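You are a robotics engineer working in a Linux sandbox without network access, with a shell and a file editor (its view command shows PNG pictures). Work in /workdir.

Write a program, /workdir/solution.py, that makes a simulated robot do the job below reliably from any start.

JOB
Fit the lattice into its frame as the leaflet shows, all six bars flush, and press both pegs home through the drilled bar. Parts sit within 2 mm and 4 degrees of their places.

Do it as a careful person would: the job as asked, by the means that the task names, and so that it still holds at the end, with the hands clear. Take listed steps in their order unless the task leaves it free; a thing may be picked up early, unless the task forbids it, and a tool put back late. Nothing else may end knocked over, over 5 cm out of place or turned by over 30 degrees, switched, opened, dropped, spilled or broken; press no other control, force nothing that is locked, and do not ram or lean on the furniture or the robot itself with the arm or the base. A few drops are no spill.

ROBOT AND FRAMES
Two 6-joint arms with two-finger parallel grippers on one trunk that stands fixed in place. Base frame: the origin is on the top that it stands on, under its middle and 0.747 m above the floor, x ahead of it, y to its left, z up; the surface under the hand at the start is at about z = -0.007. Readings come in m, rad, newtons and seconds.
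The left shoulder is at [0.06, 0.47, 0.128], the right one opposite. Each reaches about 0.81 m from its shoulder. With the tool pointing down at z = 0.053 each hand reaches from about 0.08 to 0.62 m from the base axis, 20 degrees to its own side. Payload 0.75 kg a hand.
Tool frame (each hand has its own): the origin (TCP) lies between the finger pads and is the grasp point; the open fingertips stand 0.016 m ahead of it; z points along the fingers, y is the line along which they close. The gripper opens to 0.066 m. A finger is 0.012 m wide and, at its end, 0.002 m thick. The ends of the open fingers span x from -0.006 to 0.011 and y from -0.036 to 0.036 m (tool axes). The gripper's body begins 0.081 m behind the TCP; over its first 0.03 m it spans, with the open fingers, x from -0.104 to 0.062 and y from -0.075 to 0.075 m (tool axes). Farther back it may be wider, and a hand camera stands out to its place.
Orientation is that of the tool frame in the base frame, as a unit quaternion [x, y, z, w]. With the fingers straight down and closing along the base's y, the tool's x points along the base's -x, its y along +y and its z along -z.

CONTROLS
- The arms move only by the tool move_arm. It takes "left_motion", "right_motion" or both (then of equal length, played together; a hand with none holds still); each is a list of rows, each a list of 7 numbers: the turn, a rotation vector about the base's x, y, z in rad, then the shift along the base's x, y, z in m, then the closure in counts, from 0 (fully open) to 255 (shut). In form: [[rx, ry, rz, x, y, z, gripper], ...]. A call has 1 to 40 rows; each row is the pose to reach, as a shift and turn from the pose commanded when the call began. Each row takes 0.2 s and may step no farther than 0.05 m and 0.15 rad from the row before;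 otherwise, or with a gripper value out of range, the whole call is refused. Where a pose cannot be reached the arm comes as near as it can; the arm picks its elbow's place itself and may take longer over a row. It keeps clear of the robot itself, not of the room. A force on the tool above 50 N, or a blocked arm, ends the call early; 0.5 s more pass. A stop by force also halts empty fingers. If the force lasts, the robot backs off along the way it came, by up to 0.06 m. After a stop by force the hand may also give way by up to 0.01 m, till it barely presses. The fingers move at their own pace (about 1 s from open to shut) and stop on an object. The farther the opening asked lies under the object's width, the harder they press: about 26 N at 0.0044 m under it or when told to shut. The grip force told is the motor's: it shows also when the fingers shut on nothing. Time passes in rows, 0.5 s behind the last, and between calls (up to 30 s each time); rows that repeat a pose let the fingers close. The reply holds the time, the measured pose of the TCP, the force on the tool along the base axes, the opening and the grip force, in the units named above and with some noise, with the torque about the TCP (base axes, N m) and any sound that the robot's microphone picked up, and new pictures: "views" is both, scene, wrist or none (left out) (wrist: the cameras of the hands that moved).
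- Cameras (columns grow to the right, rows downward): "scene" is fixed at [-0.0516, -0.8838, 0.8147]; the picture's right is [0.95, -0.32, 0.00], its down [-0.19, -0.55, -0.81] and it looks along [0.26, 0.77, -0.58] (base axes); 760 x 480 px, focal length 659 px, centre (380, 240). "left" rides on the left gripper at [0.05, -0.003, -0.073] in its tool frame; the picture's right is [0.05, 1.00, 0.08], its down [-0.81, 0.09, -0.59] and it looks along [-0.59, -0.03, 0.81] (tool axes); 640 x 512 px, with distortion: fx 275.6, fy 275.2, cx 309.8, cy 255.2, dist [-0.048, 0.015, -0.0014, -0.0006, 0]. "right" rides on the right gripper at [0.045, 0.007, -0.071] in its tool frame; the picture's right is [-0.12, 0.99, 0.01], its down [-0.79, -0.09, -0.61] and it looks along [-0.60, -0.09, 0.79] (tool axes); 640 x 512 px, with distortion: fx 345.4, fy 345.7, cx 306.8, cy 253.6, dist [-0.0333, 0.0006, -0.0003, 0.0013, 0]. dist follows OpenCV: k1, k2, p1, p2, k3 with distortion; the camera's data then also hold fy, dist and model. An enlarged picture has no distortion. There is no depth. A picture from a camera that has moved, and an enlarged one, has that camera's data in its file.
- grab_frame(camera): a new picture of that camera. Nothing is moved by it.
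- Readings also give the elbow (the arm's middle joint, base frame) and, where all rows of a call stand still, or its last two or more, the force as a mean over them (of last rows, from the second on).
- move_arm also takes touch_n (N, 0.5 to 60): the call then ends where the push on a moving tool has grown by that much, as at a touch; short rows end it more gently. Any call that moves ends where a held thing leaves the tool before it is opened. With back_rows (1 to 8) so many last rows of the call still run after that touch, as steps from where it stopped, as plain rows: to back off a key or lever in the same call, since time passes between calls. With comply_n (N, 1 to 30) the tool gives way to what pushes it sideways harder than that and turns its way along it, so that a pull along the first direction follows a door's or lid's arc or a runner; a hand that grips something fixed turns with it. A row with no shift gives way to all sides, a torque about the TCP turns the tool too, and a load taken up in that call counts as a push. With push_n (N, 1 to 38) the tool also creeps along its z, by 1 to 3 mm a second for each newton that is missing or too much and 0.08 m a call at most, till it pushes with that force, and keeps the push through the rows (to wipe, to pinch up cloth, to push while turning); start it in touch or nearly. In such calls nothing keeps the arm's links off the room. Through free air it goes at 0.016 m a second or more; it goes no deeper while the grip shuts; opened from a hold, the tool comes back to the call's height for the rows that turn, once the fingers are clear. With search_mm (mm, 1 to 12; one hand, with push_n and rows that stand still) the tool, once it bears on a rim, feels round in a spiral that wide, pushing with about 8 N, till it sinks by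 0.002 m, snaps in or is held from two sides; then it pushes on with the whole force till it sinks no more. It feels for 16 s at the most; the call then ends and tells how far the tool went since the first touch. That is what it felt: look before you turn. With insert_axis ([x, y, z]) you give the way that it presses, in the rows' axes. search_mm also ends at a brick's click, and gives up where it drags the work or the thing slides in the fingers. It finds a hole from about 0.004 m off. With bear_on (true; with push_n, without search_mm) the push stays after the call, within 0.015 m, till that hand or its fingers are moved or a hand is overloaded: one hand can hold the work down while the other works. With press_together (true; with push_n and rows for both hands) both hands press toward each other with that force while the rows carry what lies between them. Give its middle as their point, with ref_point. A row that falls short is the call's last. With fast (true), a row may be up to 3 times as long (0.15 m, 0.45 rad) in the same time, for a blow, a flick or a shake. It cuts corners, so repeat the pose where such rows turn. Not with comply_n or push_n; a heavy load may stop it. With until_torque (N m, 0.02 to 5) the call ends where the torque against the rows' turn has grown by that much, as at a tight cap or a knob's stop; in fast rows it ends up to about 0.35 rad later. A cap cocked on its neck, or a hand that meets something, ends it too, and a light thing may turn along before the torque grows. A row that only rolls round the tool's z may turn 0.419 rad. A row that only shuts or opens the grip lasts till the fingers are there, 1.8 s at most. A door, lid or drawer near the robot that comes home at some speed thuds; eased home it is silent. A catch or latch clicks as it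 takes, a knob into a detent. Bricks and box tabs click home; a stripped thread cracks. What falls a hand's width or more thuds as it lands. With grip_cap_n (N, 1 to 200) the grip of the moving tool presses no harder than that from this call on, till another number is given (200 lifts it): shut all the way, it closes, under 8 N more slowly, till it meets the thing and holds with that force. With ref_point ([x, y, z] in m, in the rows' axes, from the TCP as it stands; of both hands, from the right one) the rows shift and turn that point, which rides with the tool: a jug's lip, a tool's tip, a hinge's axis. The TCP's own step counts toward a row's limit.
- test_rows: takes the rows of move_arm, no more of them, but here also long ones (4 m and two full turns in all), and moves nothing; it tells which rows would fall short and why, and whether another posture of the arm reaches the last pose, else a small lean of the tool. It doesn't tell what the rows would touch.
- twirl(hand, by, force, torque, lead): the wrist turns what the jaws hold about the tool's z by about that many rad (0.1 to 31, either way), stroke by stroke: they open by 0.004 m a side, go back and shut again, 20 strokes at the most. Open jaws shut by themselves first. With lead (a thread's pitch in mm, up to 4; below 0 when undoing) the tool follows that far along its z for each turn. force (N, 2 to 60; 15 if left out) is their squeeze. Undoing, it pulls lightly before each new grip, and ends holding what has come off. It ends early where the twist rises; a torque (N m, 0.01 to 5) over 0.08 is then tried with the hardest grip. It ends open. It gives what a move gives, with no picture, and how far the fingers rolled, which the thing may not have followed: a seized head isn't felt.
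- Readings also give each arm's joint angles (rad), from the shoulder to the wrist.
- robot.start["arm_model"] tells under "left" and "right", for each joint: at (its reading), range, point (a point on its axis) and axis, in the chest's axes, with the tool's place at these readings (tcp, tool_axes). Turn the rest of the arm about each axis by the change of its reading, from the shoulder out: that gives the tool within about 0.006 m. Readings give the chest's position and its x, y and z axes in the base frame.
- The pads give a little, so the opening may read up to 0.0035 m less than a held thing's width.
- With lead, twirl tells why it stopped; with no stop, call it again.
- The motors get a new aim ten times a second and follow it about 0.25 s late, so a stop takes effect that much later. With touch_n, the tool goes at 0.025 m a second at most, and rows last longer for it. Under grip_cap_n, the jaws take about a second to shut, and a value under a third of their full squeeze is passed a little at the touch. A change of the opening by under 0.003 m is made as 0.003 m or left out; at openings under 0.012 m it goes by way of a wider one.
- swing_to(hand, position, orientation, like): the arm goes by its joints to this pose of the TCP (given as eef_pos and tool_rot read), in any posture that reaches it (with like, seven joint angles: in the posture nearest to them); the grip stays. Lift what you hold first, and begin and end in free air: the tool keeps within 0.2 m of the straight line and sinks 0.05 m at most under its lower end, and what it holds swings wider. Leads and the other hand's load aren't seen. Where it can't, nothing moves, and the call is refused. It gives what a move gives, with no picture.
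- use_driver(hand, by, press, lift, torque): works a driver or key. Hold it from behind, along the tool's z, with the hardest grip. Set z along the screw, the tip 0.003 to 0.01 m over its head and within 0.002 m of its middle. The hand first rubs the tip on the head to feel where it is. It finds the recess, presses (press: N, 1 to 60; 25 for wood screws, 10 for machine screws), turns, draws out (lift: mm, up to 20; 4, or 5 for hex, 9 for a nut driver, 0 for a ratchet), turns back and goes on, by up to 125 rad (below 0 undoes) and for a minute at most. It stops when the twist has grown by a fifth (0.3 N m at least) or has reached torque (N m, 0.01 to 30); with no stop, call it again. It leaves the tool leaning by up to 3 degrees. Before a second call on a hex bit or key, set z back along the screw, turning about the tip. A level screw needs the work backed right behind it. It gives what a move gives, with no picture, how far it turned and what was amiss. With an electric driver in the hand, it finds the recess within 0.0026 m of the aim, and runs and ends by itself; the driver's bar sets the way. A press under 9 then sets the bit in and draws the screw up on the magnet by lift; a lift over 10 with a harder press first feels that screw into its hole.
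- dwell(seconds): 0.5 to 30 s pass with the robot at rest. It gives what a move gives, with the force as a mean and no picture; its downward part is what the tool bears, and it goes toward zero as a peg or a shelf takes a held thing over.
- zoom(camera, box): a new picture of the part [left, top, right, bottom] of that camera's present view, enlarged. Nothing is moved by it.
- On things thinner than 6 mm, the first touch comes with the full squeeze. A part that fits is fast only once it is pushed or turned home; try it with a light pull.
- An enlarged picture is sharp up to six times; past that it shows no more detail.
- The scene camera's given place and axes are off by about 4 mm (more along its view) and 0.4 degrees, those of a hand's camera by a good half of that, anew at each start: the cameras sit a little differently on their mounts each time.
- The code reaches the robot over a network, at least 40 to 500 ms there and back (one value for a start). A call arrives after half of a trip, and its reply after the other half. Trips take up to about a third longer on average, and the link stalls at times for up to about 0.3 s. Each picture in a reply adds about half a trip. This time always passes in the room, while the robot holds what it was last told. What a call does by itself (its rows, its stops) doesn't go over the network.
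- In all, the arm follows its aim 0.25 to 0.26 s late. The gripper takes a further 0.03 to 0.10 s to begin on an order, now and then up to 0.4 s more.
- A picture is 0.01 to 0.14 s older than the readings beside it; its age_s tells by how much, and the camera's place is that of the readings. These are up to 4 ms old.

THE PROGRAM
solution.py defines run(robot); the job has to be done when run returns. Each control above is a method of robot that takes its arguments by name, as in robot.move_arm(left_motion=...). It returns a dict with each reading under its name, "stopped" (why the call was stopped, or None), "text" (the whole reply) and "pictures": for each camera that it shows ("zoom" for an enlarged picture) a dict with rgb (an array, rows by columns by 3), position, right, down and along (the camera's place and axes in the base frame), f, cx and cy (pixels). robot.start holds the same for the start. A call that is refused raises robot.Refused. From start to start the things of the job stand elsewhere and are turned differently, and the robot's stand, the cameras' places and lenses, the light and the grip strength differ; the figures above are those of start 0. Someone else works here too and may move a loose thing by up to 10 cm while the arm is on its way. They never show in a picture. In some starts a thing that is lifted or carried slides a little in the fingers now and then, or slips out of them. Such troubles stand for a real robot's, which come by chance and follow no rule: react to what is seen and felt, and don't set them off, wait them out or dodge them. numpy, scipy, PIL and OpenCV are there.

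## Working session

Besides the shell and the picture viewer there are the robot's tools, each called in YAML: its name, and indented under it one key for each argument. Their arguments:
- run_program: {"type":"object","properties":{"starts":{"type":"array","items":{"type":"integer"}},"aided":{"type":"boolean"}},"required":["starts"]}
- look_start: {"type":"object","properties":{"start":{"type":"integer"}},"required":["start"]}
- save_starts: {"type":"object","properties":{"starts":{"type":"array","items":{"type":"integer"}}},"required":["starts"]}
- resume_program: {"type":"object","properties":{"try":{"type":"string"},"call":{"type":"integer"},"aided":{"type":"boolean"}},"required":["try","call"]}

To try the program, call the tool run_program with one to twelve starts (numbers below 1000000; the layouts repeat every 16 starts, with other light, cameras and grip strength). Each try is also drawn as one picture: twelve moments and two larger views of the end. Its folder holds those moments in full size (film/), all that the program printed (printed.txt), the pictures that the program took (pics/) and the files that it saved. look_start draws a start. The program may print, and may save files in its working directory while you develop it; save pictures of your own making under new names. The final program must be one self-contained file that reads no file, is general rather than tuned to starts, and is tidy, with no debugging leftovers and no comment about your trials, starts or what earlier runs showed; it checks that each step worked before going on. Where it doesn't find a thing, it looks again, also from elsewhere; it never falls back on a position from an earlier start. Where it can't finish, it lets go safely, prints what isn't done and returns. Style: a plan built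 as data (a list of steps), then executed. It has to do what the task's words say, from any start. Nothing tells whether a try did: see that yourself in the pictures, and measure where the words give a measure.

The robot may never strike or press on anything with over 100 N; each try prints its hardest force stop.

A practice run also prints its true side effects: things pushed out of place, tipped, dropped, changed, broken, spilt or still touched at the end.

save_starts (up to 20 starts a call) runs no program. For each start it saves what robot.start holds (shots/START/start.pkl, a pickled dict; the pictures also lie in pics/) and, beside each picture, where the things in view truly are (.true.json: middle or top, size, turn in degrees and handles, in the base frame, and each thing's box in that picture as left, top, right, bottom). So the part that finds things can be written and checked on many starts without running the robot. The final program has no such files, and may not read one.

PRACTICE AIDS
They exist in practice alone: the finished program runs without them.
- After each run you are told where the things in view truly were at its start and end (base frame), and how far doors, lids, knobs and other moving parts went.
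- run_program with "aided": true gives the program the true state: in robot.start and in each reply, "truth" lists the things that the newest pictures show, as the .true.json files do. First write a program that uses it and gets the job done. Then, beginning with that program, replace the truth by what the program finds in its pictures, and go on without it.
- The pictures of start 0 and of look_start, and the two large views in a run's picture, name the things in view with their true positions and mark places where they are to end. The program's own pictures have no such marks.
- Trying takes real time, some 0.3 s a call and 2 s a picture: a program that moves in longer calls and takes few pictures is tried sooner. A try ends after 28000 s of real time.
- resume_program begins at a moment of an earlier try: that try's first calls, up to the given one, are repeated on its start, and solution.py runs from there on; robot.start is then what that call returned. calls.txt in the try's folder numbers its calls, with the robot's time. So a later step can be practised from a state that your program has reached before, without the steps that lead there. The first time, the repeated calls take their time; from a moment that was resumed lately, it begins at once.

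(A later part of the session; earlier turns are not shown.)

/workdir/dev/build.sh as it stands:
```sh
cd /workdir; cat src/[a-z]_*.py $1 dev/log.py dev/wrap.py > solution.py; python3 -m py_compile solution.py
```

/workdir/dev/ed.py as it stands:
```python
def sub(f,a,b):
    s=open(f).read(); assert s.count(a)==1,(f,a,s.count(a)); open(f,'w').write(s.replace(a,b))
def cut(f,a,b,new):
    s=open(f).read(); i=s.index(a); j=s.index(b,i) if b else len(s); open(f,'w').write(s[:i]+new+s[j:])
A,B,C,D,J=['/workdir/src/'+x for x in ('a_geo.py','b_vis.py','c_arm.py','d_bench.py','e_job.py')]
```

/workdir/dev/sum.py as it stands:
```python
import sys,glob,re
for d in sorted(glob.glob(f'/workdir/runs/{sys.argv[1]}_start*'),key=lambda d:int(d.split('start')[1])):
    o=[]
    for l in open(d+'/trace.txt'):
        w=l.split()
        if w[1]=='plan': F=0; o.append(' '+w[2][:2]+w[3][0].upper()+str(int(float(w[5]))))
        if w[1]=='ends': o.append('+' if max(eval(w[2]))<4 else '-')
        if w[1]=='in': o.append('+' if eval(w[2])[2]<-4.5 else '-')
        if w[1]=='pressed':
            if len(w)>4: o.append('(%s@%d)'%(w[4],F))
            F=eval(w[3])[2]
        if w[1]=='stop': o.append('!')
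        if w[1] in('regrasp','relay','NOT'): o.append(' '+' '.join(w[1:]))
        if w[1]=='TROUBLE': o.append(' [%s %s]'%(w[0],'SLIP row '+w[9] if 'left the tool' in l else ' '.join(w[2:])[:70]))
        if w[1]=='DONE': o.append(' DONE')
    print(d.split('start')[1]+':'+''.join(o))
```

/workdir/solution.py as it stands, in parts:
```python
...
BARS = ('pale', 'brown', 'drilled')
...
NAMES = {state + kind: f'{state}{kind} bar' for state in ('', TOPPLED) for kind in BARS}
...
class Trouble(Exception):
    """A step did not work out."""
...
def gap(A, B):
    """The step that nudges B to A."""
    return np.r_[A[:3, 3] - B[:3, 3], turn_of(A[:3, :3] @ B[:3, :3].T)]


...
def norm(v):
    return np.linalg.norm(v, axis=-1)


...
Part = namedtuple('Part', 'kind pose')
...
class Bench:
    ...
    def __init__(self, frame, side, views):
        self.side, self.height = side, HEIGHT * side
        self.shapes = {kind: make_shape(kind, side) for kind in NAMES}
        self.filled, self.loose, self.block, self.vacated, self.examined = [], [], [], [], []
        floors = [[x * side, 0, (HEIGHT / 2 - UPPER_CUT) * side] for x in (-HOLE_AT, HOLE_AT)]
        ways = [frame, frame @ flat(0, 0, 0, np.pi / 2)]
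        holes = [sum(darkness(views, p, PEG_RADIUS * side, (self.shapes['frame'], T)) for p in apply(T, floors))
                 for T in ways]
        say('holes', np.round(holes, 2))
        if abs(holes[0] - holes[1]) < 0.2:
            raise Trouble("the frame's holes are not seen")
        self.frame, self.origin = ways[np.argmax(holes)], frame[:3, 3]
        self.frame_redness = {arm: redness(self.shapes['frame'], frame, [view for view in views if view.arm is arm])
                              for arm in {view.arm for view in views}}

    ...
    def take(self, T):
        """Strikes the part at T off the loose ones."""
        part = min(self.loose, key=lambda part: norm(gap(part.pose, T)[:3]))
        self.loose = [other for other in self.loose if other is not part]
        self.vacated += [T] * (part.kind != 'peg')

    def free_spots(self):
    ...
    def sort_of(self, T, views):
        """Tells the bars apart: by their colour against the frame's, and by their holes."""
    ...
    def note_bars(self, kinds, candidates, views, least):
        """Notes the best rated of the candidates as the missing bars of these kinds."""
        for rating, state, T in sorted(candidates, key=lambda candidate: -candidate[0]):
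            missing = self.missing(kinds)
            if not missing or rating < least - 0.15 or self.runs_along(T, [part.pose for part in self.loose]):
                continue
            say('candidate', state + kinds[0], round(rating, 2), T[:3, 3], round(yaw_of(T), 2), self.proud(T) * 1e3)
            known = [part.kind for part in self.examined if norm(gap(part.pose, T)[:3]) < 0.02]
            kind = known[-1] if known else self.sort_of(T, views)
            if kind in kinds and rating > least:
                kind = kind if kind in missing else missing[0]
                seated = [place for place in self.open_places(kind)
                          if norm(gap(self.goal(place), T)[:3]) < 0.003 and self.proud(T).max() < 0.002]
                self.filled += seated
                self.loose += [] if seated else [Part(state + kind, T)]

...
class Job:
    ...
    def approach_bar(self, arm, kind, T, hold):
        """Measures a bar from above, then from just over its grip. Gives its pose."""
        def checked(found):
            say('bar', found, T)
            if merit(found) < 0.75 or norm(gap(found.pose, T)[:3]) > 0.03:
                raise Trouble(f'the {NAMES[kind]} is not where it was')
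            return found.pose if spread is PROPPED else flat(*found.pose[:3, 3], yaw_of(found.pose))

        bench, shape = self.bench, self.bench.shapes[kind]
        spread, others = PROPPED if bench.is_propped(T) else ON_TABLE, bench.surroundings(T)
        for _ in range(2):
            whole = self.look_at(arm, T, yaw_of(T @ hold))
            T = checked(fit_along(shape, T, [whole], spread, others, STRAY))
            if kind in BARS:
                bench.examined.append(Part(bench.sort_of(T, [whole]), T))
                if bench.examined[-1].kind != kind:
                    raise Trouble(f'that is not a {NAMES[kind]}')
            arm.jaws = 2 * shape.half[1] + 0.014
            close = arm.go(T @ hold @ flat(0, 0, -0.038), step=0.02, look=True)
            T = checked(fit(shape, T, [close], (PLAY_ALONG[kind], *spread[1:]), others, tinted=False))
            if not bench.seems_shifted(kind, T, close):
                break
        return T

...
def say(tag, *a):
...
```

run_program:
  starts: [40,53,54,55,56,57,58,59,60,61,62,63]
  aided: true

```text
start 40: the program ran to its end; ended at 476 s after 182 calls; force stops 0; side effects: none; picture: runs/030_start40/film.png
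truly, at the start (base frame, m): lattice frame middle [0.299, -0.107, 0.009], turned -107.0 degrees; pale lattice bar middle [0.331, 0.063, 0.009], turned -3.0 degrees; pale lattice bar middle [0.255, 0.251, 0.009], turned 149.0 degrees; pale lattice bar middle [0.354, -0.444, 0.009], turned 163.0 degrees; brown lattice bar middle [0.302, -0.303, 0.009], turned 167.0 degrees; drilled lattice bar middle [0.407, 0.112, 0.009], turned 175.0 degrees; brown lattice bar middle [0.249, -0.333, 0.009], turned -9.0 degrees; dark peg middle [0.454, 0.227, 0.025], turned 89.0 degrees; dark peg middle [0.494, 0.219, 0.025], turned 176.0 degrees; lattice leaflet middle [0.584, -0.208, 0.128], turned -97.0 degrees; peg block middle [0.474, 0.223, 0.008], turned -12.0 degrees; brass spacer middle [0.277, -0.512, 0.009], turned -142.0 degrees; brass spacer middle [0.223, -0.5, 0.009], turned -84.0 degrees
truly, at the end (base frame, m): lattice frame middle [0.296, -0.102, 0.009], turned -106.0 degrees; pale lattice bar middle [0.296, -0.103, 0.009], turned -16.0 degrees; pale lattice bar middle [0.312, -0.05, 0.009], turned 164.0 degrees; pale lattice bar middle [0.281, -0.156, 0.009], turned 164.0 degrees; brown lattice bar middle [0.243, -0.087, 0.009], turned -106.0 degrees; drilled lattice bar middle [0.296, -0.102, 0.009], turned 74.0 degrees; brown lattice bar middle [0.349, -0.118, 0.009], turned 74.0 degrees; dark peg middle [0.327, 0.005, 0.017], turned 99.0 degrees; dark peg middle [0.265, -0.21, 0.017], turned 90.0 degrees; brass spacer middle [0.277, -0.512, 0.009], turned -142.0 degrees; brass spacer middle [0.223, -0.5, 0.009], turned -84.0 degrees; trial dowel middle [0.229, 0.573, 0.025], turned -74.0 degrees; trial dowel middle [0.263, 0.583, 0.025], turned -74.0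 degrees; trial dowel middle [0.219, 0.607, 0.025], turned -74.0 degrees; trial dowel middle [0.254, 0.617, 0.025], turned -74.0 degrees; dowel block middle [0.258, 0.6, 0.008], turned 16.0 degrees
All steps are done.

start 53: the program ran to its end; ended at 684 s after 247 calls; force stops 0; side effects: none; picture: runs/030_start53/film.png
truly, at the start (base frame, m): lattice frame middle [0.325, -0.03, 0.009], turned -16.0 degrees; pale lattice bar middle [0.319, -0.359, 0.009], turned 177.0 degrees; pale lattice bar middle [0.33, 0.357, 0.009], turned -164.0 degrees; pale lattice bar middle [0.331, 0.179, 0.009], turned -6.0 degrees; brown lattice bar middle [0.338, -0.237, 0.009], turned -13.0 degrees; drilled lattice bar middle [0.273, -0.286, 0.009], turned 1.0 degrees; brown lattice bar middle [0.359, 0.137, 0.009], turned -5.0 degrees; dark peg middle [0.277, 0.271, 0.025], turned 60.0 degrees; dark peg middle [0.316, 0.277, 0.025], turned -94.0 degrees; peg block middle [0.297, 0.274, 0.008], turned 10.0 degrees; lattice leaflet middle [0.607, -0.022, 0.121], turned -97.0 degrees; red wedge middle [0.289, 0.597, 0.027], turned -76.0 degrees; brass spacer middle [0.194, -0.404, 0.008], turned -113.0 degrees; brass spacer middle [0.36, -0.438, 0.008], turned -51.0 degrees
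truly, at the end (base frame, m): lattice frame middle [0.321, -0.034, 0.009], turned -16.0 degrees; pale lattice bar middle [0.372, -0.049, 0.009], turned -106.0 degrees; pale lattice bar middle [0.269, -0.018, 0.009], turned 74.0 degrees; pale lattice bar middle [0.321, -0.033, 0.009], turned -106.0 degrees; brown lattice bar middle [0.306, -0.085, 0.009], turned -16.0 degrees; drilled lattice bar middle [0.32, -0.034, 0.009], turned -16.0 degrees; brown lattice bar middle [0.336, 0.018, 0.009], turned -16.0 degrees; dark peg middle [0.216, -0.003, 0.016], turned 31.0 degrees; dark peg middle [0.424, -0.064, 0.017], turned -142.0 degrees; brass spacer middle [0.194, -0.404, 0.008], turned -113.0 degrees; brass spacer middle [0.36, -0.438, 0.008], turned -51.0 degrees; red wedge middle [0.289, 0.597, 0.027], turned -76.0 degrees; peg block middle [0.294, 0.276, 0.008], turned 10.0 degrees; dowel block middle [0.161, 0.625, 0.008], turned 21.0 degrees; short rail blank middle [0.172, -0.65, 0.009], turned -93.0 degrees; guide bar middle [0.376, -0.667, 0.006], turned -96.0 degrees
Trying to fit the first pale bar: the left arm stopped: stopped in row 1 (left hand): the held thing left the tool; the commanded pose is now the measured one
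Trying to fit the second pale bar: the left arm stopped: stopped in row 6 (left hand): the held thing left the tool; the commanded pose is now the measured one
All steps are done.

start 54: the program ran to its end; ended at 572 s after 179 calls; force stops 0; side effects: none; picture: runs/030_start54/film.png
truly, at the start (base frame, m): lattice frame middle [0.234, 0.168, 0.003], turned -176.0 degrees; pale lattice bar middle [0.319, 0.313, 0.003], turned 4.0 degrees; pale lattice bar middle [0.257, 0.59, 0.003], turned 20.0 degrees; pale lattice bar middle [0.277, -0.05, 0.003], turned 176.0 degrees; brown lattice bar middle [0.321, -0.124, 0.003], turned 8.0 degrees; drilled lattice bar middle [0.287, -0.183, 0.003], turned -180.0 degrees; brown lattice bar middle [0.349, 0.379, 0.003], turned 4.0 degrees; dark peg middle [0.298, 0.467, 0.018], turned 22.0 degrees; dark peg middle [0.335, 0.47, 0.018], turned 69.0 degrees; guide bar middle [0.48, -0.445, 0.001], turned -88.0 degrees; short rail blank middle [0.264, -0.393, 0.003], turned -90.0 degrees; peg block middle [0.317, 0.469, 0.002], turned 4.0 degrees; bush block middle [0.408, -0.664, 0.003], turned 8.0 degrees; brass spacer middle [0.345, -0.267, 0.004], turned -131.0 degrees; drill jig leaflet middle [0.659, -0.402, 0.128], turned -82.0 degrees; brass spacer middle [0.41, -0.245, 0.004], turned -46.0 degrees
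truly, at the end (base frame, m): lattice frame middle [0.23, 0.161, 0.003], turned -177.0 degrees; pale lattice bar middle [0.23, 0.161, 0.003], turned -87.0 degrees; pale lattice bar middle [0.28, 0.164, 0.003], turned -87.0 degrees; pale lattice bar middle [0.18, 0.158, 0.003], turned 93.0 degrees; brown lattice bar middle [0.227, 0.211, 0.003], turned 3.0 degrees; drilled lattice bar middle [0.287, -0.183, 0.003], turned -180.0 degrees; brown lattice bar middle [0.311, 0.322, 0.003], turned 4.0 degrees; short rail blank middle [0.264, -0.393, 0.003], turned -90.0 degrees; peg block middle [0.317, 0.469, 0.002], turned 4.0 degrees; brass spacer middle [0.345, -0.267, 0.004], turned -131.0 degrees; guide bar middle [0.48, -0.445, 0.001], turned -88.0 degrees; brass spacer middle [0.41, -0.245, 0.004], turned -46.0 degrees; bush block middle [0.408, -0.664, 0.003], turned 8.0 degrees; red wedge middle [0.18, 0.744, 0.018], turned -75.0 degrees; drill jig leaflet middle [0.659, -0.402, 0.128], turned -82.0 degrees
Trying to fit the first brown bar: the brown bar is not where it was
Trying to fit the second brown bar: no loose brown bar is seen
Trying to fit the second brown bar: no loose brown bar is seen
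Trying to fit the second brown bar: no loose brown bar is seen
Trying to fit the second brown bar: the brown bar is not where it was
Trying to fit the second brown bar: no loose brown bar is seen
Not done: fit the second brown bar; fit the drilled bar; set the first peg; press the first peg home; set the second peg; press the second peg home; check that all bars are flush

start 55: the program ran to its end; ended at 604 s after 226 calls; force stops 0; side effects: none; picture: runs/030_start55/film.png
truly, at the start (base frame, m): lattice frame middle [0.317, 0.042, 0.007], turned -82.0 degrees; pale lattice bar middle [0.356, 0.414, 0.007], turned 22.0 degrees; pale lattice bar middle [0.301, 0.257, 0.007], turned 6.0 degrees; pale lattice bar middle [0.295, -0.219, 0.007], turned -176.0 degrees; brown lattice bar middle [0.32, -0.118, 0.007], turned 5.0 degrees; drilled lattice bar middle [0.346, -0.176, 0.007], turned -3.0 degrees; brown lattice bar middle [0.297, 0.219, 0.007], turned -177.0 degrees; dark peg middle [0.145, 0.344, 0.024], turned -48.0 degrees; dark peg middle [0.187, 0.341, 0.024], turned 171.0 degrees; lattice leaflet middle [0.591, -0.001, 0.132], turned -86.0 degrees; peg block middle [0.166, 0.343, 0.006], turned -4.0 degrees; brass spacer middle [0.375, -0.306, 0.006], turned -113.0 degrees
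truly, at the end (base frame, m): lattice frame middle [0.316, 0.039, 0.007], turned -81.0 degrees; pale lattice bar middle [0.307, 0.095, 0.007], turned 9.0 degrees; pale lattice bar middle [0.316, 0.039, 0.007], turned 9.0 degrees; pale lattice bar middle [0.324, -0.018, 0.007], turned -171.0 degrees; brown lattice bar middle [0.26, 0.03, 0.007], turned 99.0 degrees; drilled lattice bar middle [0.316, 0.039, 0.007], turned 99.0 degrees; brown lattice bar middle [0.372, 0.047, 0.007], turned 99.0 degrees; dark peg middle [0.298, 0.152, 0.015], turned -42.0 degrees; dark peg middle [0.333, -0.075, 0.015], turned 155.0 degrees; brass spacer middle [0.285, -0.376, 0.006], turned -67.0 degrees; short rail blank middle [0.262, -0.575, 0.006], turned -51.0 degrees; peg block middle [0.165, 0.344, 0.006], turned -4.0 degrees; brass spacer middle [0.375, -0.306, 0.006], turned -113.0 degrees; trial dowel middle [0.135, 0.656, 0.025], turned -82.0 degrees; guide bar middle [0.507, -0.47, 0.003], turned -86.0 degrees; trial dowel middle [0.097, 0.651, 0.025], turned -82.0 degrees
Trying to fit the second pale bar: the pale bar is not where it was
Trying to fit the first brown bar: the left arm stopped: stopped in row 4 (left hand): the held thing left the tool; the commanded pose is now the measured one
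All steps are done.

start 56: the program ran to its end; ended at 495 s after 189 calls; force stops 0; side effects: none; picture: runs/030_start56/film.png
truly, at the start (base frame, m): lattice frame middle [0.299, -0.107, 0.009], turned -107.0 degrees; pale lattice bar middle [0.331, 0.063, 0.009], turned -3.0 degrees; pale lattice bar middle [0.255, 0.251, 0.009], turned 149.0 degrees; pale lattice bar middle [0.354, -0.444, 0.009], turned 163.0 degrees; brown lattice bar middle [0.302, -0.303, 0.009], turned 167.0 degrees; drilled lattice bar middle [0.407, 0.112, 0.009], turned 175.0 degrees; brown lattice bar middle [0.249, -0.333, 0.009], turned -9.0 degrees; dark peg middle [0.454, 0.227, 0.025], turned 89.0 degrees; dark peg middle [0.494, 0.219, 0.025], turned 176.0 degrees; lattice leaflet middle [0.584, -0.208, 0.128], turned -97.0 degrees; peg block middle [0.474, 0.223, 0.008], turned -12.0 degrees; brass spacer middle [0.277, -0.512, 0.009], turned -142.0 degrees; brass spacer middle [0.223, -0.5, 0.009], turned -84.0 degrees
truly, at the end (base frame, m): lattice frame middle [0.294, -0.103, 0.009], turned -108.0 degrees; pale lattice bar middle [0.294, -0.103, 0.009], turned -18.0 degrees; pale lattice bar middle [0.311, -0.051, 0.009], turned 162.0 degrees; pale lattice bar middle [0.277, -0.156, 0.009], turned 162.0 degrees; brown lattice bar middle [0.242, -0.086, 0.009], turned -108.0 degrees; drilled lattice bar middle [0.294, -0.103, 0.009], turned 72.0 degrees; brown lattice bar middle [0.347, -0.121, 0.009], turned 72.0 degrees; dark peg middle [0.329, 0.003, 0.017], turned 49.0 degrees; dark peg middle [0.259, -0.209, 0.017], turned 91.0 degrees; brass spacer middle [0.277, -0.512, 0.009], turned -142.0 degrees; brass spacer middle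 [0.223, -0.5, 0.009], turned -84.0 degrees; red wedge middle [0.309, 0.532, 0.026], turned -43.0 degrees; trial dowel middle [0.229, 0.573, 0.025], turned -74.0 degrees; trial dowel middle [0.263, 0.583, 0.025], turned -74.0 degrees; trial dowel middle [0.297, 0.593, 0.025], turned -74.0 degrees; trial dowel middle [0.219, 0.607, 0.025], turned -74.0 degrees
All steps are done.

start 57: the program ran to its end; ended at 532 s after 208 calls; force stops 0; side effects: none; picture: runs/030_start57/film.png
truly, at the start (base frame, m): lattice frame middle [0.301, 0.058, 0.005], turned -76.0 degrees; pale lattice bar middle [0.281, 0.204, 0.005], turned 10.0 degrees; pale lattice bar middle [0.372, -0.266, 0.005], turned -166.0 degrees; pale lattice bar middle [0.246, 0.307, 0.005], turned 7.0 degrees; brown lattice bar middle [0.257, -0.132, 0.005], turned 22.0 degrees; drilled lattice bar middle [0.325, 0.27, 0.005], turned -163.0 degrees; brown lattice bar middle [0.319, -0.189, 0.005], turned -162.0 degrees; dark peg middle [0.336, 0.433, 0.02], turned 35.0 degrees; dark peg middle [0.371, 0.45, 0.02], turned 148.0 degrees; lattice leaflet middle [0.554, 0.067, 0.124], turned -74.0 degrees; brass spacer middle [0.434, -0.349, 0.005], turned -39.0 degrees; peg block middle [0.353, 0.442, 0.003], turned 26.0 degrees; brass spacer middle [0.3, -0.386, 0.005], turned -48.0 degrees
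truly, at the end (base frame, m): lattice frame middle [0.302, 0.054, 0.005], turned -76.0 degrees; pale lattice bar middle [0.302, 0.055, 0.005], turned 14.0 degrees; pale lattice bar middle [0.315, 0.003, 0.005], turned -166.0 degrees; pale lattice bar middle [0.289, 0.106, 0.005], turned 14.0 degrees; brown lattice bar middle [0.353, 0.067, 0.005], turned 104.0 degrees; drilled lattice bar middle [0.302, 0.055, 0.005], turned 104.0 degrees; brown lattice bar middle [0.251, 0.042, 0.005], turned -76.0 degrees; dark peg middle [0.327, -0.049, 0.012], turned -18.0 degrees; dark peg middle [0.276, 0.158, 0.012], turned 81.0 degrees; brass spacer middle [0.3, -0.386, 0.005], turned -48.0 degrees; peg block middle [0.352, 0.441, 0.003], turned 26.0 degrees; short rail blank middle [0.29, -0.546, 0.005], turned -73.0 degrees; brass spacer middle [0.434, -0.349, 0.005], turned -39.0 degrees; guide bar middle [0.532, -0.495, 0.001], turned -89.0 degrees; bush block middle [0.468, -0.75, 0.004], turned 12.0 degrees
All steps are done.

start 58: the program ran to its end; ended at 486 s after 186 calls; force stops 0; side effects: none; picture: runs/030_start58/film.png
truly, at the start (base frame, m): lattice frame middle [0.318, -0.022, 0.007], turned -82.0 degrees; pale lattice bar middle [0.372, 0.428, 0.007], turned 171.0 degrees; pale lattice bar middle [0.36, 0.265, 0.007], turned -170.0 degrees; pale lattice bar middle [0.321, -0.312, 0.007], turned -178.0 degrees; brown lattice bar middle [0.372, 0.197, 0.007], turned 28.0 degrees; drilled lattice bar middle [0.385, -0.202, 0.007], turned 171.0 degrees; brown lattice bar middle [0.294, -0.26, 0.007], turned 3.0 degrees; dark peg middle [0.4, 0.327, 0.024], turned 161.0 degrees; dark peg middle [0.443, 0.328, 0.024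], turned 141.0 degrees; peg block middle [0.422, 0.327, 0.006], turned 1.0 degrees; lattice leaflet middle [0.616, 0.002, 0.121], turned -87.0 degrees; brass spacer middle [0.372, -0.367, 0.006], turned -94.0 degrees; brass spacer middle [0.437, -0.367, 0.006], turned -76.0 degrees
truly, at the end (base frame, m): lattice frame middle [0.319, -0.026, 0.007], turned -82.0 degrees; pale lattice bar middle [0.311, 0.032, 0.007], turned -172.0 degrees; pale lattice bar middle [0.319, -0.026, 0.007], turned -172.0 degrees; pale lattice bar middle [0.327, -0.083, 0.007], turned -172.0 degrees; brown lattice bar middle [0.376, -0.018, 0.007], turned 98.0 degrees; drilled lattice bar middle [0.319, -0.026, 0.007], turned -82.0 degrees; brown lattice bar middle [0.262, -0.034, 0.007], turned 98.0 degrees; dark peg middle [0.335, -0.142, 0.015], turned 74.0 degrees; dark peg middle [0.302, 0.091, 0.015], turned 146.0 degrees; short rail blank middle [0.233, -0.561, 0.007], turned -95.0 degrees; brass spacer middle [0.372, -0.367, 0.006], turned -94.0 degrees; red wedge middle [0.232, 0.625, 0.024], turned -140.0 degrees; brass spacer middle [0.437, -0.367, 0.006], turned -76.0 degrees; peg block middle [0.424, 0.328, 0.006], turned 2.0 degrees; dowel block middle [0.116, 0.628, 0.006], turned 13.0 degrees; guide bar middle [0.491, -0.562, 0.003], turned -74.0 degrees
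All steps are done.

start 59: the program ran to its end; ended at 504 s after 192 calls; force stops 0; side effects: none; picture: runs/030_start59/film.png
truly, at the start (base frame, m): lattice frame middle [0.255, 0.029, 0.007], turned -74.0 degrees; pale lattice bar middle [0.26, 0.197, 0.007], turned 13.0 degrees; pale lattice bar middle [0.388, -0.239, 0.007], turned -177.0 degrees; pale lattice bar middle [0.278, -0.211, 0.007], turned -172.0 degrees; brown lattice bar middle [0.205, -0.149, 0.007], turned 12.0 degrees; drilled lattice bar middle [0.194, 0.253, 0.007], turned -169.0 degrees; brown lattice bar middle [0.288, 0.35, 0.007], turned -163.0 degrees; lattice leaflet middle [0.558, 0.076, 0.135], turned -85.0 degrees; brass spacer middle [0.403, -0.292, 0.006], turned -114.0 degrees; peg block middle [0.093, 0.304, 0.005], turned -13.0 degrees; brass spacer middle [0.237, -0.354, 0.006], turned -29.0 degrees
truly, at the end (base frame, m): lattice frame middle [0.253, 0.03, 0.007], turned -75.0 degrees; pale lattice bar middle [0.238, 0.083, 0.007], turned 15.0 degrees; pale lattice bar middle [0.268, -0.024, 0.007], turned -165.0 degrees; pale lattice bar middle [0.253, 0.03, 0.007], turned -165.0 degrees; brown lattice bar middle [0.199, 0.015, 0.007], turned 105.0 degrees; drilled lattice bar middle [0.253, 0.03, 0.007], turned 105.0 degrees; brown lattice bar middle [0.306, 0.044, 0.007], turned 105.0 degrees; dark peg middle [0.223, 0.138, 0.014], turned -174.0 degrees; dark peg middle [0.282, -0.078, 0.014], turned -139.0 degrees; short rail blank middle [0.25, -0.514, 0.007], turned -67.0 degrees; brass spacer middle [0.237, -0.354, 0.006], turned -29.0 degrees; brass spacer middle [0.403, -0.292, 0.006], turned -114.0 degrees; guide bar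 middle [0.483, -0.508, 0.003], turned -97.0 degrees; red wedge middle [0.175, 0.705, 0.022], turned -29.0 degrees; drill jig leaflet middle [0.644, -0.513, 0.135], turned -82.0 degrees; bush block middle [0.396, -0.777, 0.006], turned 8.0 degrees
All steps are done.

start 60: the program ran to its end; ended at 576 s after 208 calls; force stops 0; side effects: none; picture: runs/030_start60/film.png
truly, at the start (base frame, m): lattice frame middle [0.251, 0.0, 0.004], turned 93.0 degrees; pale lattice bar middle [0.507, -0.277, 0.004], turned -164.0 degrees; pale lattice bar middle [0.33, -0.194, 0.004], turned 7.0 degrees; pale lattice bar middle [0.177, 0.267, 0.004], turned 7.0 degrees; brown lattice bar middle [0.278, 0.153, 0.004], turned 178.0 degrees; drilled lattice bar middle [0.261, 0.228, 0.004], turned -164.0 degrees; brown lattice bar middle [0.354, -0.235, 0.004], turned 13.0 degrees; dark peg middle [0.235, 0.354, 0.019], turned -133.0 degrees; dark peg middle [0.273, 0.341, 0.019], turned 44.0 degrees; lattice leaflet middle [0.559, 0.053, 0.135], turned -81.0 degrees; peg block middle [0.254, 0.348, 0.002], turned -19.0 degrees; brass spacer middle [0.388, -0.416, 0.003], turned -89.0 degrees; brass spacer middle [0.295, -0.45, 0.003], turned -79.0 degrees
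truly, at the end (base frame, m): lattice frame middle [0.252, 0.0, 0.004], turned 94.0 degrees; pale lattice bar middle [0.257, -0.055, 0.004], turned -176.0 degrees; pale lattice bar middle [0.253, 0.0, 0.004], turned 4.0 degrees; pale lattice bar middle [0.249, 0.055, 0.004], turned 4.0 degrees; brown lattice bar middle [0.307, 0.004, 0.004], turned 94.0 degrees; drilled lattice bar middle [0.252, 0.0, 0.004], turned 94.0 degrees; brown lattice bar middle [0.198, -0.004, 0.004], turned 94.0 degrees; dark peg middle [0.26, -0.11, 0.011], turned 178.0 degrees; dark peg middle [0.244, 0.111, 0.011], turned 12.0 degrees; brass spacer middle [0.295, -0.45, 0.003], turned -79.0 degrees; peg block middle [0.253, 0.348, 0.002], turned -20.0 degrees; brass spacer middle [0.388, -0.416, 0.003], turned -89.0 degrees; red wedge middle [0.216, 0.634, 0.021], turned -54.0 degrees; short rail blank middle [0.285, -0.64, 0.004], turned -85.0 degrees; guide bar middle [0.492, -0.572, -0.001], turned -73.0 degrees; trial dowel middle [-0.002, 0.604, 0.021], turned -78.0 degrees
Trying to fit the third pale bar: the pale bar is not where it was
All steps are done.

start 61: the program ran to its end; ended at 467 s after 182 calls; force stops 0; side effects: none; picture: runs/030_start61/film.png
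truly, at the start (base frame, m): lattice frame middle [0.344, -0.08, 0.003], turned -98.0 degrees; pale lattice bar middle [0.353, 0.131, 0.003], turned 178.0 degrees; pale lattice bar middle [0.378, -0.255, 0.003], turned 178.0 degrees; pale lattice bar middle [0.372, 0.167, 0.003], turned -2.0 degrees; brown lattice bar middle [0.342, 0.079, 0.003], turned -5.0 degrees; drilled lattice bar middle [0.28, -0.391, 0.003], turned 167.0 degrees; brown lattice bar middle [0.227, -0.31, 0.003], turned 3.0 degrees; dark peg middle [0.302, 0.256, 0.018], turned 55.0 degrees; dark peg middle [0.336, 0.233, 0.018], turned 121.0 degrees; peg block middle [0.319, 0.244, 0.001], turned -33.0 degrees; brass spacer middle [0.279, -0.438, 0.002], turned -56.0 degrees; brass spacer middle [0.363, -0.46, 0.002], turned -145.0 degrees; lattice leaflet middle [0.633, -0.138, 0.132], turned -96.0 degrees
truly, at the end (base frame, m): lattice frame middle [0.338, -0.078, 0.003], turned -97.0 degrees; pale lattice bar middle [0.338, -0.078, 0.003], turned 173.0 degrees; pale lattice bar middle [0.331, -0.132, 0.003], turned 173.0 degrees; pale lattice bar middle [0.345, -0.024, 0.003], turned -7.0 degrees; brown lattice bar middle [0.284, -0.071, 0.003], turned -97.0 degrees; drilled lattice bar middle [0.338, -0.078, 0.003], turned -97.0 degrees; brown lattice bar middle [0.392, -0.085, 0.003], turned 83.0 degrees; dark peg middle [0.351, 0.032, 0.01], turned 46.0 degrees; dark peg middle [0.324, -0.187, 0.01], turned 40.0 degrees; brass spacer middle [0.279, -0.438, 0.002], turned -56.0 degrees; brass spacer middle [0.363, -0.46, 0.002], turned -145.0 degrees; peg block middle [0.318, 0.246, 0.001], turned -34.0 degrees; short rail blank middle [0.154, -0.646, 0.002], turned -91.0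 degrees; guide bar middle [0.38, -0.647, -0.001], turned -102.0 degrees; drill jig leaflet middle [0.568, -0.713, 0.132], turned -96.0 degrees
All steps are done.

start 62: the program ran to its end; ended at 491 s after 181 calls; force stops 0; side effects: none; picture: runs/030_start62/film.png
truly, at the start (base frame, m): lattice frame middle [0.205, 0.001, 0.007], turned 6.0 degrees; pale lattice bar middle [0.309, 0.179, 0.007], turned 1.0 degrees; pale lattice bar middle [0.328, 0.239, 0.007], turned 11.0 degrees; pale lattice bar middle [0.291, -0.293, 0.007], turned -162.0 degrees; brown lattice bar middle [0.282, 0.305, 0.007], turned 12.0 degrees; drilled lattice bar middle [0.341, -0.153, 0.007], turned 7.0 degrees; brown lattice bar middle [0.204, -0.218, 0.007], turned 14.0 degrees; dark peg middle [0.268, 0.381, 0.023], turned 40.0 degrees; dark peg middle [0.31, 0.378, 0.023], turned 102.0 degrees; peg block middle [0.289, 0.38, 0.005], turned -4.0 degrees; lattice leaflet middle [0.588, 0.036, 0.127], turned -85.0 degrees; red wedge middle [0.231, 0.692, 0.021], turned -110.0 degrees; brass spacer middle [0.274, -0.348, 0.007], turned -93.0 degrees; brass spacer middle [0.336, -0.345, 0.007], turned -74.0 degrees; dowel block middle [0.092, 0.673, 0.006], turned -29.0 degrees
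truly, at the end (base frame, m): lattice frame middle [0.205, -0.005, 0.007], turned 4.0 degrees; pale lattice bar middle [0.205, -0.005, 0.007], turned -86.0 degrees; pale lattice bar middle [0.262, 0.0, 0.007], turned -86.0 degrees; pale lattice bar middle [0.149, -0.009, 0.007], turned -86.0 degrees; brown lattice bar middle [0.201, 0.052, 0.007], turned 4.0 degrees; drilled lattice bar middle [0.205, -0.005, 0.007], turned 4.0 degrees; brown lattice bar middle [0.21, -0.061, 0.007], turned 4.0 degrees; peg block middle [0.286, 0.38, 0.005], turned -4.0 degrees; brass spacer middle [0.274, -0.348, 0.007], turned -93.0 degrees; brass spacer middle [0.336, -0.345, 0.007], turned -74.0 degrees; short rail blank middle [0.293, -0.586, 0.006], turned -90.0 degrees; red wedge middle [0.231, 0.692, 0.021], turned -110.0 degrees; guide bar middle [0.489, -0.556, 0.002], turned -95.0 degrees; dowel block middle [0.092, 0.673, 0.006], turned -29.0 degrees; drill jig leaflet middle [0.648, -0.542, 0.127], turned -85.0 degrees; bush block middle [0.387, -0.793, 0.006], turned 5.0 degrees
All steps are done.

start 63: the program ran to its end; ended at 494 s after 191 calls; force stops 0; side effects: none; picture: runs/030_start63/film.png
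truly, at the start (base frame, m): lattice frame middle [0.221, 0.021, 0.003], turned 95.0 degrees; pale lattice bar middle [0.275, 0.185, 0.003], turned 1.0 degrees; pale lattice bar middle [0.229, 0.23, 0.003], turned 11.0 degrees; pale lattice bar middle [0.435, 0.408, 0.003], turned 171.0 degrees; brown lattice bar middle [0.337, -0.298, 0.003], turned -6.0 degrees; drilled lattice bar middle [0.311, -0.151, 0.003], turned 172.0 degrees; brown lattice bar middle [0.303, -0.23, 0.003], turned 9.0 degrees; dark peg middle [0.352, 0.307, 0.02], turned -40.0 degrees; dark peg middle [0.384, 0.334, 0.02], turned 57.0 degrees; lattice leaflet middle [0.557, 0.042, 0.117], turned -85.0 degrees; peg block middle [0.368, 0.321, 0.002], turned 40.0 degrees; brass spacer middle [0.304, -0.373, 0.004], turned -48.0 degrees; brass spacer middle [0.251, -0.39, 0.004], turned -113.0 degrees
truly, at the end (base frame, m): lattice frame middle [0.218, 0.02, 0.003], turned 93.0 degrees; pale lattice bar middle [0.222, -0.037, 0.003], turned 3.0 degrees; pale lattice bar middle [0.218, 0.02, 0.003], turned 3.0 degrees; pale lattice bar middle [0.215, 0.077, 0.003], turned -177.0 degrees; brown lattice bar middle [0.162, 0.017, 0.003], turned 94.0 degrees; drilled lattice bar middle [0.218, 0.02, 0.003], turned -87.0 degrees; brown lattice bar middle [0.275, 0.023, 0.003], turned 94.0 degrees; dark peg middle [0.225, -0.094, 0.011], turned -116.0 degrees; dark peg middle [0.211, 0.135, 0.011], turned 67.0 degrees; brass spacer middle [0.251, -0.39, 0.004], turned -113.0 degrees; brass spacer middle [0.304, -0.373, 0.004], turned -48.0 degrees; peg block middle [0.368, 0.321, 0.002], turned 40.0 degrees; short rail blank middle [0.208, -0.634, 0.002], turned -57.0 degrees; red wedge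 middle [0.209, 0.682, 0.021], turned -131.0 degrees; guide bar middle [0.451, -0.574, 0.0], turned -88.0 degrees; trial dowel middle [0.029, 0.668, 0.02], turned -63.0 degrees
All steps are done.
```

```bash
cd /workdir; python3 dev/sum.py 030; grep -E "TROUBLE|candidate| bar |plan|shifted" runs/030_start54/trace.txt | sed -n '1,12p;24,200p' | cut -c1-110; grep -h shifted runs/030*/trace.txt | sort -k3 -g | tail -5
```

```text
40: paL16+ paL30+ paR0+ brR0+ brR0+ drL23+ peL40+ prR0(True@0) peL10+ prL0(True@0) DONE
53: paL0 [28 SLIP row 1] paL0+ paL8 [66 SLIP row 6] paL8+ paR0+ brL0+ brR0-+ drR0+ peL33+ prR16(True@0) peL10+ prL0(True@0) DONE
54: paL0+ paL0+ paL8-+ brL0 [76 the brown bar is not where it was] relay inf 1.0 brL8+ [125 no loose brown bar is seen] [137 no loose brown bar is seen] [150 no loose brown bar is seen] brR23 [164 the brown bar is not where it was] [177 no loose brown bar is seen] NOT
55: paL0+ paL0 [40 the pale bar is not where it was] paL0+ paR0+ brL0 [97 SLIP row 4] brL0+ brR0+ drR8+ peL18+ prR0(True@0) peL2+ prL0(True@0) DONE
56: paL16+ paL30+ paR0+ brR0+ brR0+ drL23+ peL40+ prR0(True@0) peL10+ prL0(True@0) DONE
57: paL0+ paL0-+ paR0+ brR23+ brR0+ drL0+ peL18-+ prR0(True@0) peL10+ prL0(True@0) DONE
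58: paL0+ paL8+ paR0+ brL8+ brR0+ drR0+ peL33+ prR0(True@0) peL18+ prL0(True@0) DONE
59: paL0+ paR0+ paR0+ brL0+ brR0+ drL0+ peL18+ prR0(True@0) peL2+ prL0(True@0) DONE
60: paL0-+ paR0+ paR0 [58 the pale bar is not where it was] paR0+ brL0+ brR0+ drL0+ peL26+ prR0(True@0) peL10+ prL0(True@0) DONE
61: paL8+ paL23+ paR0+ brL8+ brR0+ drR0+ peL40+ prR0(True@0) peL10+ prL0(True@0) DONE
62: paL0+ paL0+ paR0+ brL0+ brR0+ drR0+ peL10+ prL8(True@0) peL26+ prL8(True@0) DONE
63: paL0+ paL0+ paL0+ brR0+ brR0+ drR0+ peL18+ prR0(True@0) peL18+ prL0(True@0) DONE
20 candidate pale 1.24 [0.25,0.59,0.01] 0.36 [1.06,1.35]
20 candidate pale 1.18 [0.28,-0.05,0.01] -0.06 [-0.15,-0.04]
20 candidate pale 1.18 [0.32,0.31,0.] 0.06 [-0.58,-0.44]
20 candidate brown 1.32 [0.35,0.38,0.] 0.07 [-1.78,-1.39]
20 candidate brown 1.27 [0.32,-0.12,0.] 0.13 [-1.84,-1.33]
20 candidate brown 1.24 [0.29,-0.18,0.] 0.01 [-1.21,-1.29]
20 candidate block 1.24 [0.32,0.47,-0.] [1.,1.]
20 candidate block 1.08 [0.47,-0.32,0.01] [0.33,0.19]
20 candidate block 1.06 [0.41,-0.66,0.01] [0.,0.]
20 plan pale left 0.65 0.0 [20.5,-86.5]
22 bar 1.00/220 [3.1,0.9,-2.2,0.2,1.8,-0.9]
23 bar 1.00/181 [-0.6,0.6,0.5,-0.1,-0.8,0.7]
58 shifted 0.0
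74 plan brown left 0.14 0.0 [3.8,3.4]
75 bar 1.00/186 [0.7,-0.8,0.1,-1.2,-1.6,1.4]
76 bar 0.12/16 [0.,0.1,0.1,-0.,-0.,2.6]
76 TROUBLE the brown bar is not where it was
91 candidate brown 1.33 [0.31,0.32,0.] 0.07 [-2.7,-2.7]
91 candidate brown 1.28 [0.32,-0.12,0.] 0.13 [-2.,-1.7]
91 candidate brown 1.28 [0.29,-0.18,0.] 0.01 [-1.95,-1.98]
91 candidate brown 1.03 [0.48,-0.39,0.01] -1.54 [-1.41,-1.05]
91 candidate brown 1.03 [0.26,-0.38,0.01] -1.58 [8.4,8.8]
91 candidate brown 0.97 [0.34,-0.46,0.01] -1.44 [1.42,1.44]
91 candidate brown 1.33 [0.31,0.32,0.] 0.07 [-2.7,-2.7]
91 candidate brown 1.21 [0.31,0.32,0.01] 0.07 [-0.27,1.04]
91 candidate brown 1.03 [0.26,-0.38,0.01] -1.58 [8.4,8.8]
91 candidate brown 0.97 [0.47,-0.4,0.03] -1.54 [25.1,27.3]
91 candidate brown 0.95 [0.34,-0.47,0.04] -1.44 [24.4,33.]
91 candidate brown 0.92 [0.41,-0.44,0.03] -1.45 [23.5,29.3]
91 candidate brown 0.91 [0.27,-0.39,0.04] -1.57 [28.2,32.4]
91 candidate block 1.24 [0.32,0.47,-0.] [0.,0.]
91 candidate block 1.13 [0.48,-0.56,0.] [0.,0.52]
91 candidate block 1.08 [0.47,-0.32,0.01] [0.19,0.04]
92 bar 0.99/181 [2.,-0.4,0.7,-0.3,-1.6,-2.5]
93 bar 0.96/138 [0.,-1.4,1.,0.2,-5.,-1.5]
93 shifted -0.07
106 plan brown left 0.77 8.0 [-3.7,3.4]
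108 bar 0.95/206 [-1.2,0.1,-1.,3.2,-2.7,8.6]
109 bar 0.94/133 [0.,-0.1,0.5,0.,-4.4,-1.3]
109 shifted -0.05
125 TROUBLE no loose brown bar is seen
137 candidate brown 1.33 [0.31,0.32,0.] 0.07 [-2.6,-2.]
137 candidate brown 1.21 [0.29,-0.18,0.] 0.01 [-1.08,-1.31]
137 candidate brown 1.01 [0.48,-0.39,0.] -1.53 [-2.3,-1.9]
137 candidate brown 0.98 [0.26,-0.38,0.02] -1.58 [14.,14.1]
137 candidate brown 0.97 [0.46,-0.39,0.] -1.53 [-2.9,-2.9]
137 candidate brown 1.33 [0.31,0.32,0.] 0.07 [-2.6,-2.]
137 candidate brown 1.19 [0.31,0.32,0.01] 0.07 [0.94,-0.6]
137 candidate brown 1.01 [0.48,-0.39,0.] -1.53 [-2.3,-1.9]
137 candidate brown 0.98 [0.26,-0.38,0.02] -1.58 [14.,14.1]
137 candidate brown 0.92 [0.47,-0.4,0.02] -1.55 [14.8,22.]
137 candidate brown 0.92 [0.47,-0.42,0.02] -1.57 [8.4,21.9]
137 candidate brown 0.92 [0.46,-0.4,0.02] -1.54 [7.5,12.3]
137 candidate brown 0.91 [0.33,-0.43,0.04] -1.43 [39.8,37.8]
137 candidate brown 0.9 [0.45,-0.4,0.02] -1.55 [13.8,21.9]
137 candidate block 1.25 [0.32,0.47,-0.] [1.,1.]
137 candidate block 1.09 [0.41,-0.66,0.01] [0.,0.3]
137 candidate block 1.08 [0.48,-0.56,0.01] [0.07,0.19]
137 TROUBLE no loose brown bar is seen
150 candidate brown 1.28 [0.31,0.32,0.] 0.07 [-2.,-1.9]
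150 candidate brown 1.25 [0.29,-0.18,0.] 0.01 [-0.88,-0.97]
150 candidate brown 0.97 [0.27,-0.39,0.02] -1.58 [12.7,12.7]
150 candidate brown 0.97 [0.46,-0.4,0.] -1.53 [-2.6,-2.5]
150 candidate brown 0.96 [0.48,-0.39,0.01] -1.54 [0.12,0.23]
150 candidate brown 1.28 [0.31,0.32,0.] 0.07 [-2.,-1.9]
150 candidate brown 1.17 [0.31,0.32,0.01] 0.07 [2.,3.8]
150 candidate brown 1.02 [0.31,0.32,0.01] 0.07 [2.,3.9]
150 candidate brown 0.97 [0.27,-0.39,0.02] -1.58 [12.7,12.7]
150 candidate brown 0.96 [0.48,-0.39,0.01] -1.54 [0.12,0.23]
150 candidate brown 0.94 [0.46,-0.4,0.02] -1.54 [9.1,11.2]
150 candidate brown 0.94 [0.46,-0.4,0.02] -1.54 [9.4,12.5]
150 candidate brown 0.92 [0.33,-0.43,0.04] -1.44 [30.9,35.9]
150 candidate brown 0.91 [0.33,-0.44,0.04] -1.44 [35.,39.8]
150 candidate brown 0.89 [0.47,-0.41,0.03] -1.52 [22.4,20.9]
150 candidate block 1.24 [0.32,0.47,0.] [1.,1.]
150 candidate block 1.11 [0.41,-0.66,0.01] [0.,0.]
150 candidate block 1.08 [0.47,-0.32,0.01] [0.37,0.38]
150 TROUBLE no loose brown bar is seen
163 candidate brown 1.33 [0.31,0.32,0.] 0.07 [-2.8,-2.7]
163 candidate brown 1.26 [0.29,-0.18,0.] 0.0 [-1.77,-1.81]
163 candidate brown 1.04 [0.26,-0.38,0.02] -1.58 [9.2,9.5]
163 candidate brown 1.03 [0.48,-0.38,0.01] -1.54 [1.22,1.15]
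163 candidate brown 0.95 [0.47,-0.41,0.] -1.53 [-5.2,-5.2]
163 candidate brown 1.33 [0.31,0.32,0.] 0.07 [-2.8,-2.7]
163 candidate brown 1.2 [0.31,0.32,0.01] 0.07 [0.87,1.34]
163 candidate brown 1.04 [0.26,-0.38,0.02] -1.58 [9.2,9.5]
163 candidate brown 1.03 [0.48,-0.38,0.01] -1.54 [1.22,1.15]
163 candidate block 1.24 [0.32,0.47,-0.] [0.,0.]
163 candidate block 1.12 [0.48,-0.55,0.01] [0.07,0.15]
163 candidate block 1.07 [0.47,-0.32,0.01] [0.22,0.04]
163 plan brown right 3.65 23.0 [92.,3.2]
164 bar 0.51/94 [39.2,-6.1,0.6,0.1,0.2,0.5]
164 TROUBLE the brown bar is not where it was
177 candidate brown 1.32 [0.31,0.32,0.] 0.07 [-2.6,-2.2]
177 candidate brown 1.23 [0.29,-0.18,0.] 0.01 [-1.18,-1.22]
177 candidate brown 1.04 [0.26,-0.4,0.02] -1.58 [16.6,16.7]
177 candidate brown 1.02 [0.48,-0.39,0.] -1.54 [-1.68,-1.61]
177 candidate brown 0.95 [0.47,-0.39,0.] -1.53 [-3.4,-3.3]
177 candidate brown 1.32 [0.31,0.32,0.] 0.07 [-2.6,-2.2]
177 candidate brown 1.2 [0.31,0.32,0.01] 0.07 [1.53,-0.66]
177 candidate brown 1.04 [0.26,-0.4,0.02] -1.58 [16.6,16.7]
177 candidate brown 1.02 [0.48,-0.39,0.] -1.54 [-1.68,-1.61]
177 candidate brown 0.95 [0.47,-0.4,0.03] -1.53 [22.3,21.7]
177 candidate brown 0.94 [0.47,-0.4,0.02] -1.59 [7.4,25.2]
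177 candidate brown 0.91 [0.45,-0.4,0.02] -1.54 [12.5,17.3]
177 candidate brown 0.9 [0.33,-0.44,0.04] -1.46 [32.5,44.5]
177 candidate brown 0.89 [0.45,-0.4,0.02] -1.55 [13.8,22.1]
177 candidate block 1.24 [0.32,0.47,-0.] [1.,1.]
177 candidate block 1.1 [0.38,-0.66,0.01] [0.,0.]
177 candidate block 1.07 [0.48,-0.56,0.01] [0.07,0.22]
177 TROUBLE no loose brown bar is seen
39 shifted 0.0
58 shifted 0.0
61 shifted -0.0
95 shifted -0.0
56 shifted 0.03
```

View /workdir/runs/030_start54/film.png

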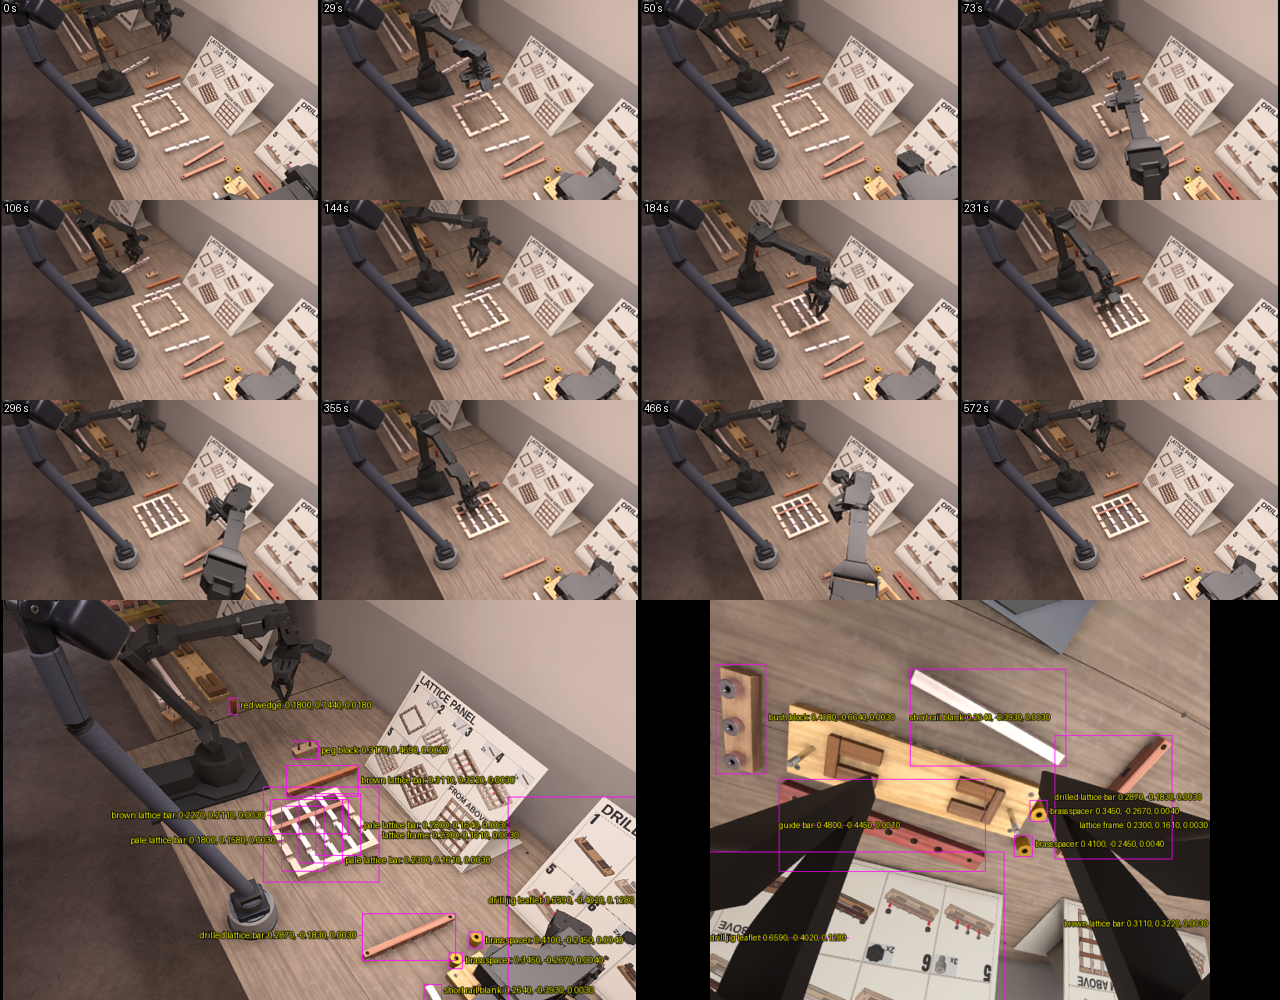

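```bash
cd /workdir && PYTHONPATH=dev python3 - <<'E'
from ed import *
sub(J,'''            if kind in BARS:
                bench.examined.append(Part(bench.sort_of(T, [whole]), T))
                if bench.examined[-1].kind != kind:
                    raise Trouble(f'that is not a {NAMES[kind]}')
''','''            seen = bench.sort_of(T, [whole]) if kind in BARS else kind
            if seen != kind:
                bench.mistaken.append(Part(seen, T))
                raise Trouble(f'that is not a {NAMES[kind]}')
''')
sub(D,'self.vacated, self.examined =','self.vacated, self.mistaken =')
sub(D,'for part in self.examined if','for part in self.mistaken if')
sub(D,'''        self.vacated += [T] * (part.kind != 'peg')
''','''        self.mistaken = [other for other in self.mistaken if norm(gap(other.pose, T)[:3]) > 0.02]
        self.vacated += [T] * (part.kind != 'peg')
''')
E
grep -n examined src/*; grep -h "not a" runs/0[23]*/trace.txt | head; sh dev/build.sh
cat > dev/final.py <<'E'
"""Builds the final solution.py: the sources without their trace lines."""
import glob, re, ast
text = ''.join(open(f).read() for f in sorted(glob.glob('/workdir/src/[a-z]_*.py')))
text = ''.join(l for l in text.splitlines(True) if not re.match(r'\s*say\(', l))
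assert 'say(' not in text
ast.parse(text)
open('/workdir/solution.py', 'w').write(text)
print(len(text.splitlines()), 'lines; long:', [(i + 1, len(l)) for i, l in enumerate(text.splitlines()) if len(l) > 120])
tree = ast.parse(text)
loads = [n.id for n in ast.walk(tree) if isinstance(n, ast.Name) and isinstance(n.ctx, ast.Load)] + [n.attr for n in ast.walk(tree) if isinstance(n, ast.Attribute) and isinstance(n.ctx, ast.Load)]
for f in ast.walk(tree):
    if isinstance(f, ast.FunctionDef):
        st = {n.id for n in ast.walk(f) if isinstance(n, ast.Name) and isinstance(n.ctx, ast.Store)} | {a.arg for a in f.args.args}
        ld = {n.id for n in ast.walk(f) if isinstance(n, ast.Name) and isinstance(n.ctx, ast.Load)}
        if st - ld - {'_', 'self'}: print('unused in', f.name, st - ld - {'_', 'self'})
        if f.name not in loads and f.name not in ('run', '__init__'): print('unused def', f.name)
for n in tree.body:
    if isinstance(n, ast.Assign):
        for t in ast.walk(n):
            if isinstance(t, ast.Name) and isinstance(t.ctx, ast.Store) and t.id not in loads: print('unused global', t.id)
for n in ast.walk(tree):
    if isinstance(n, ast.Attribute) and isinstance(n.ctx, ast.Store) and n.attr not in loads: print('unused attr', n.attr)
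E
python3 dev/final.py; sh dev/build.sh
```

```text
80 TROUBLE that is not a brown bar
1465 lines; long: [(876, 123), (890, 124), (947, 132), (1137, 122), (1164, 123), (1209, 122), (1239, 124), (1244, 122), (1246, 124), (1283, 123)]
unused in press_peg {'force'}
```

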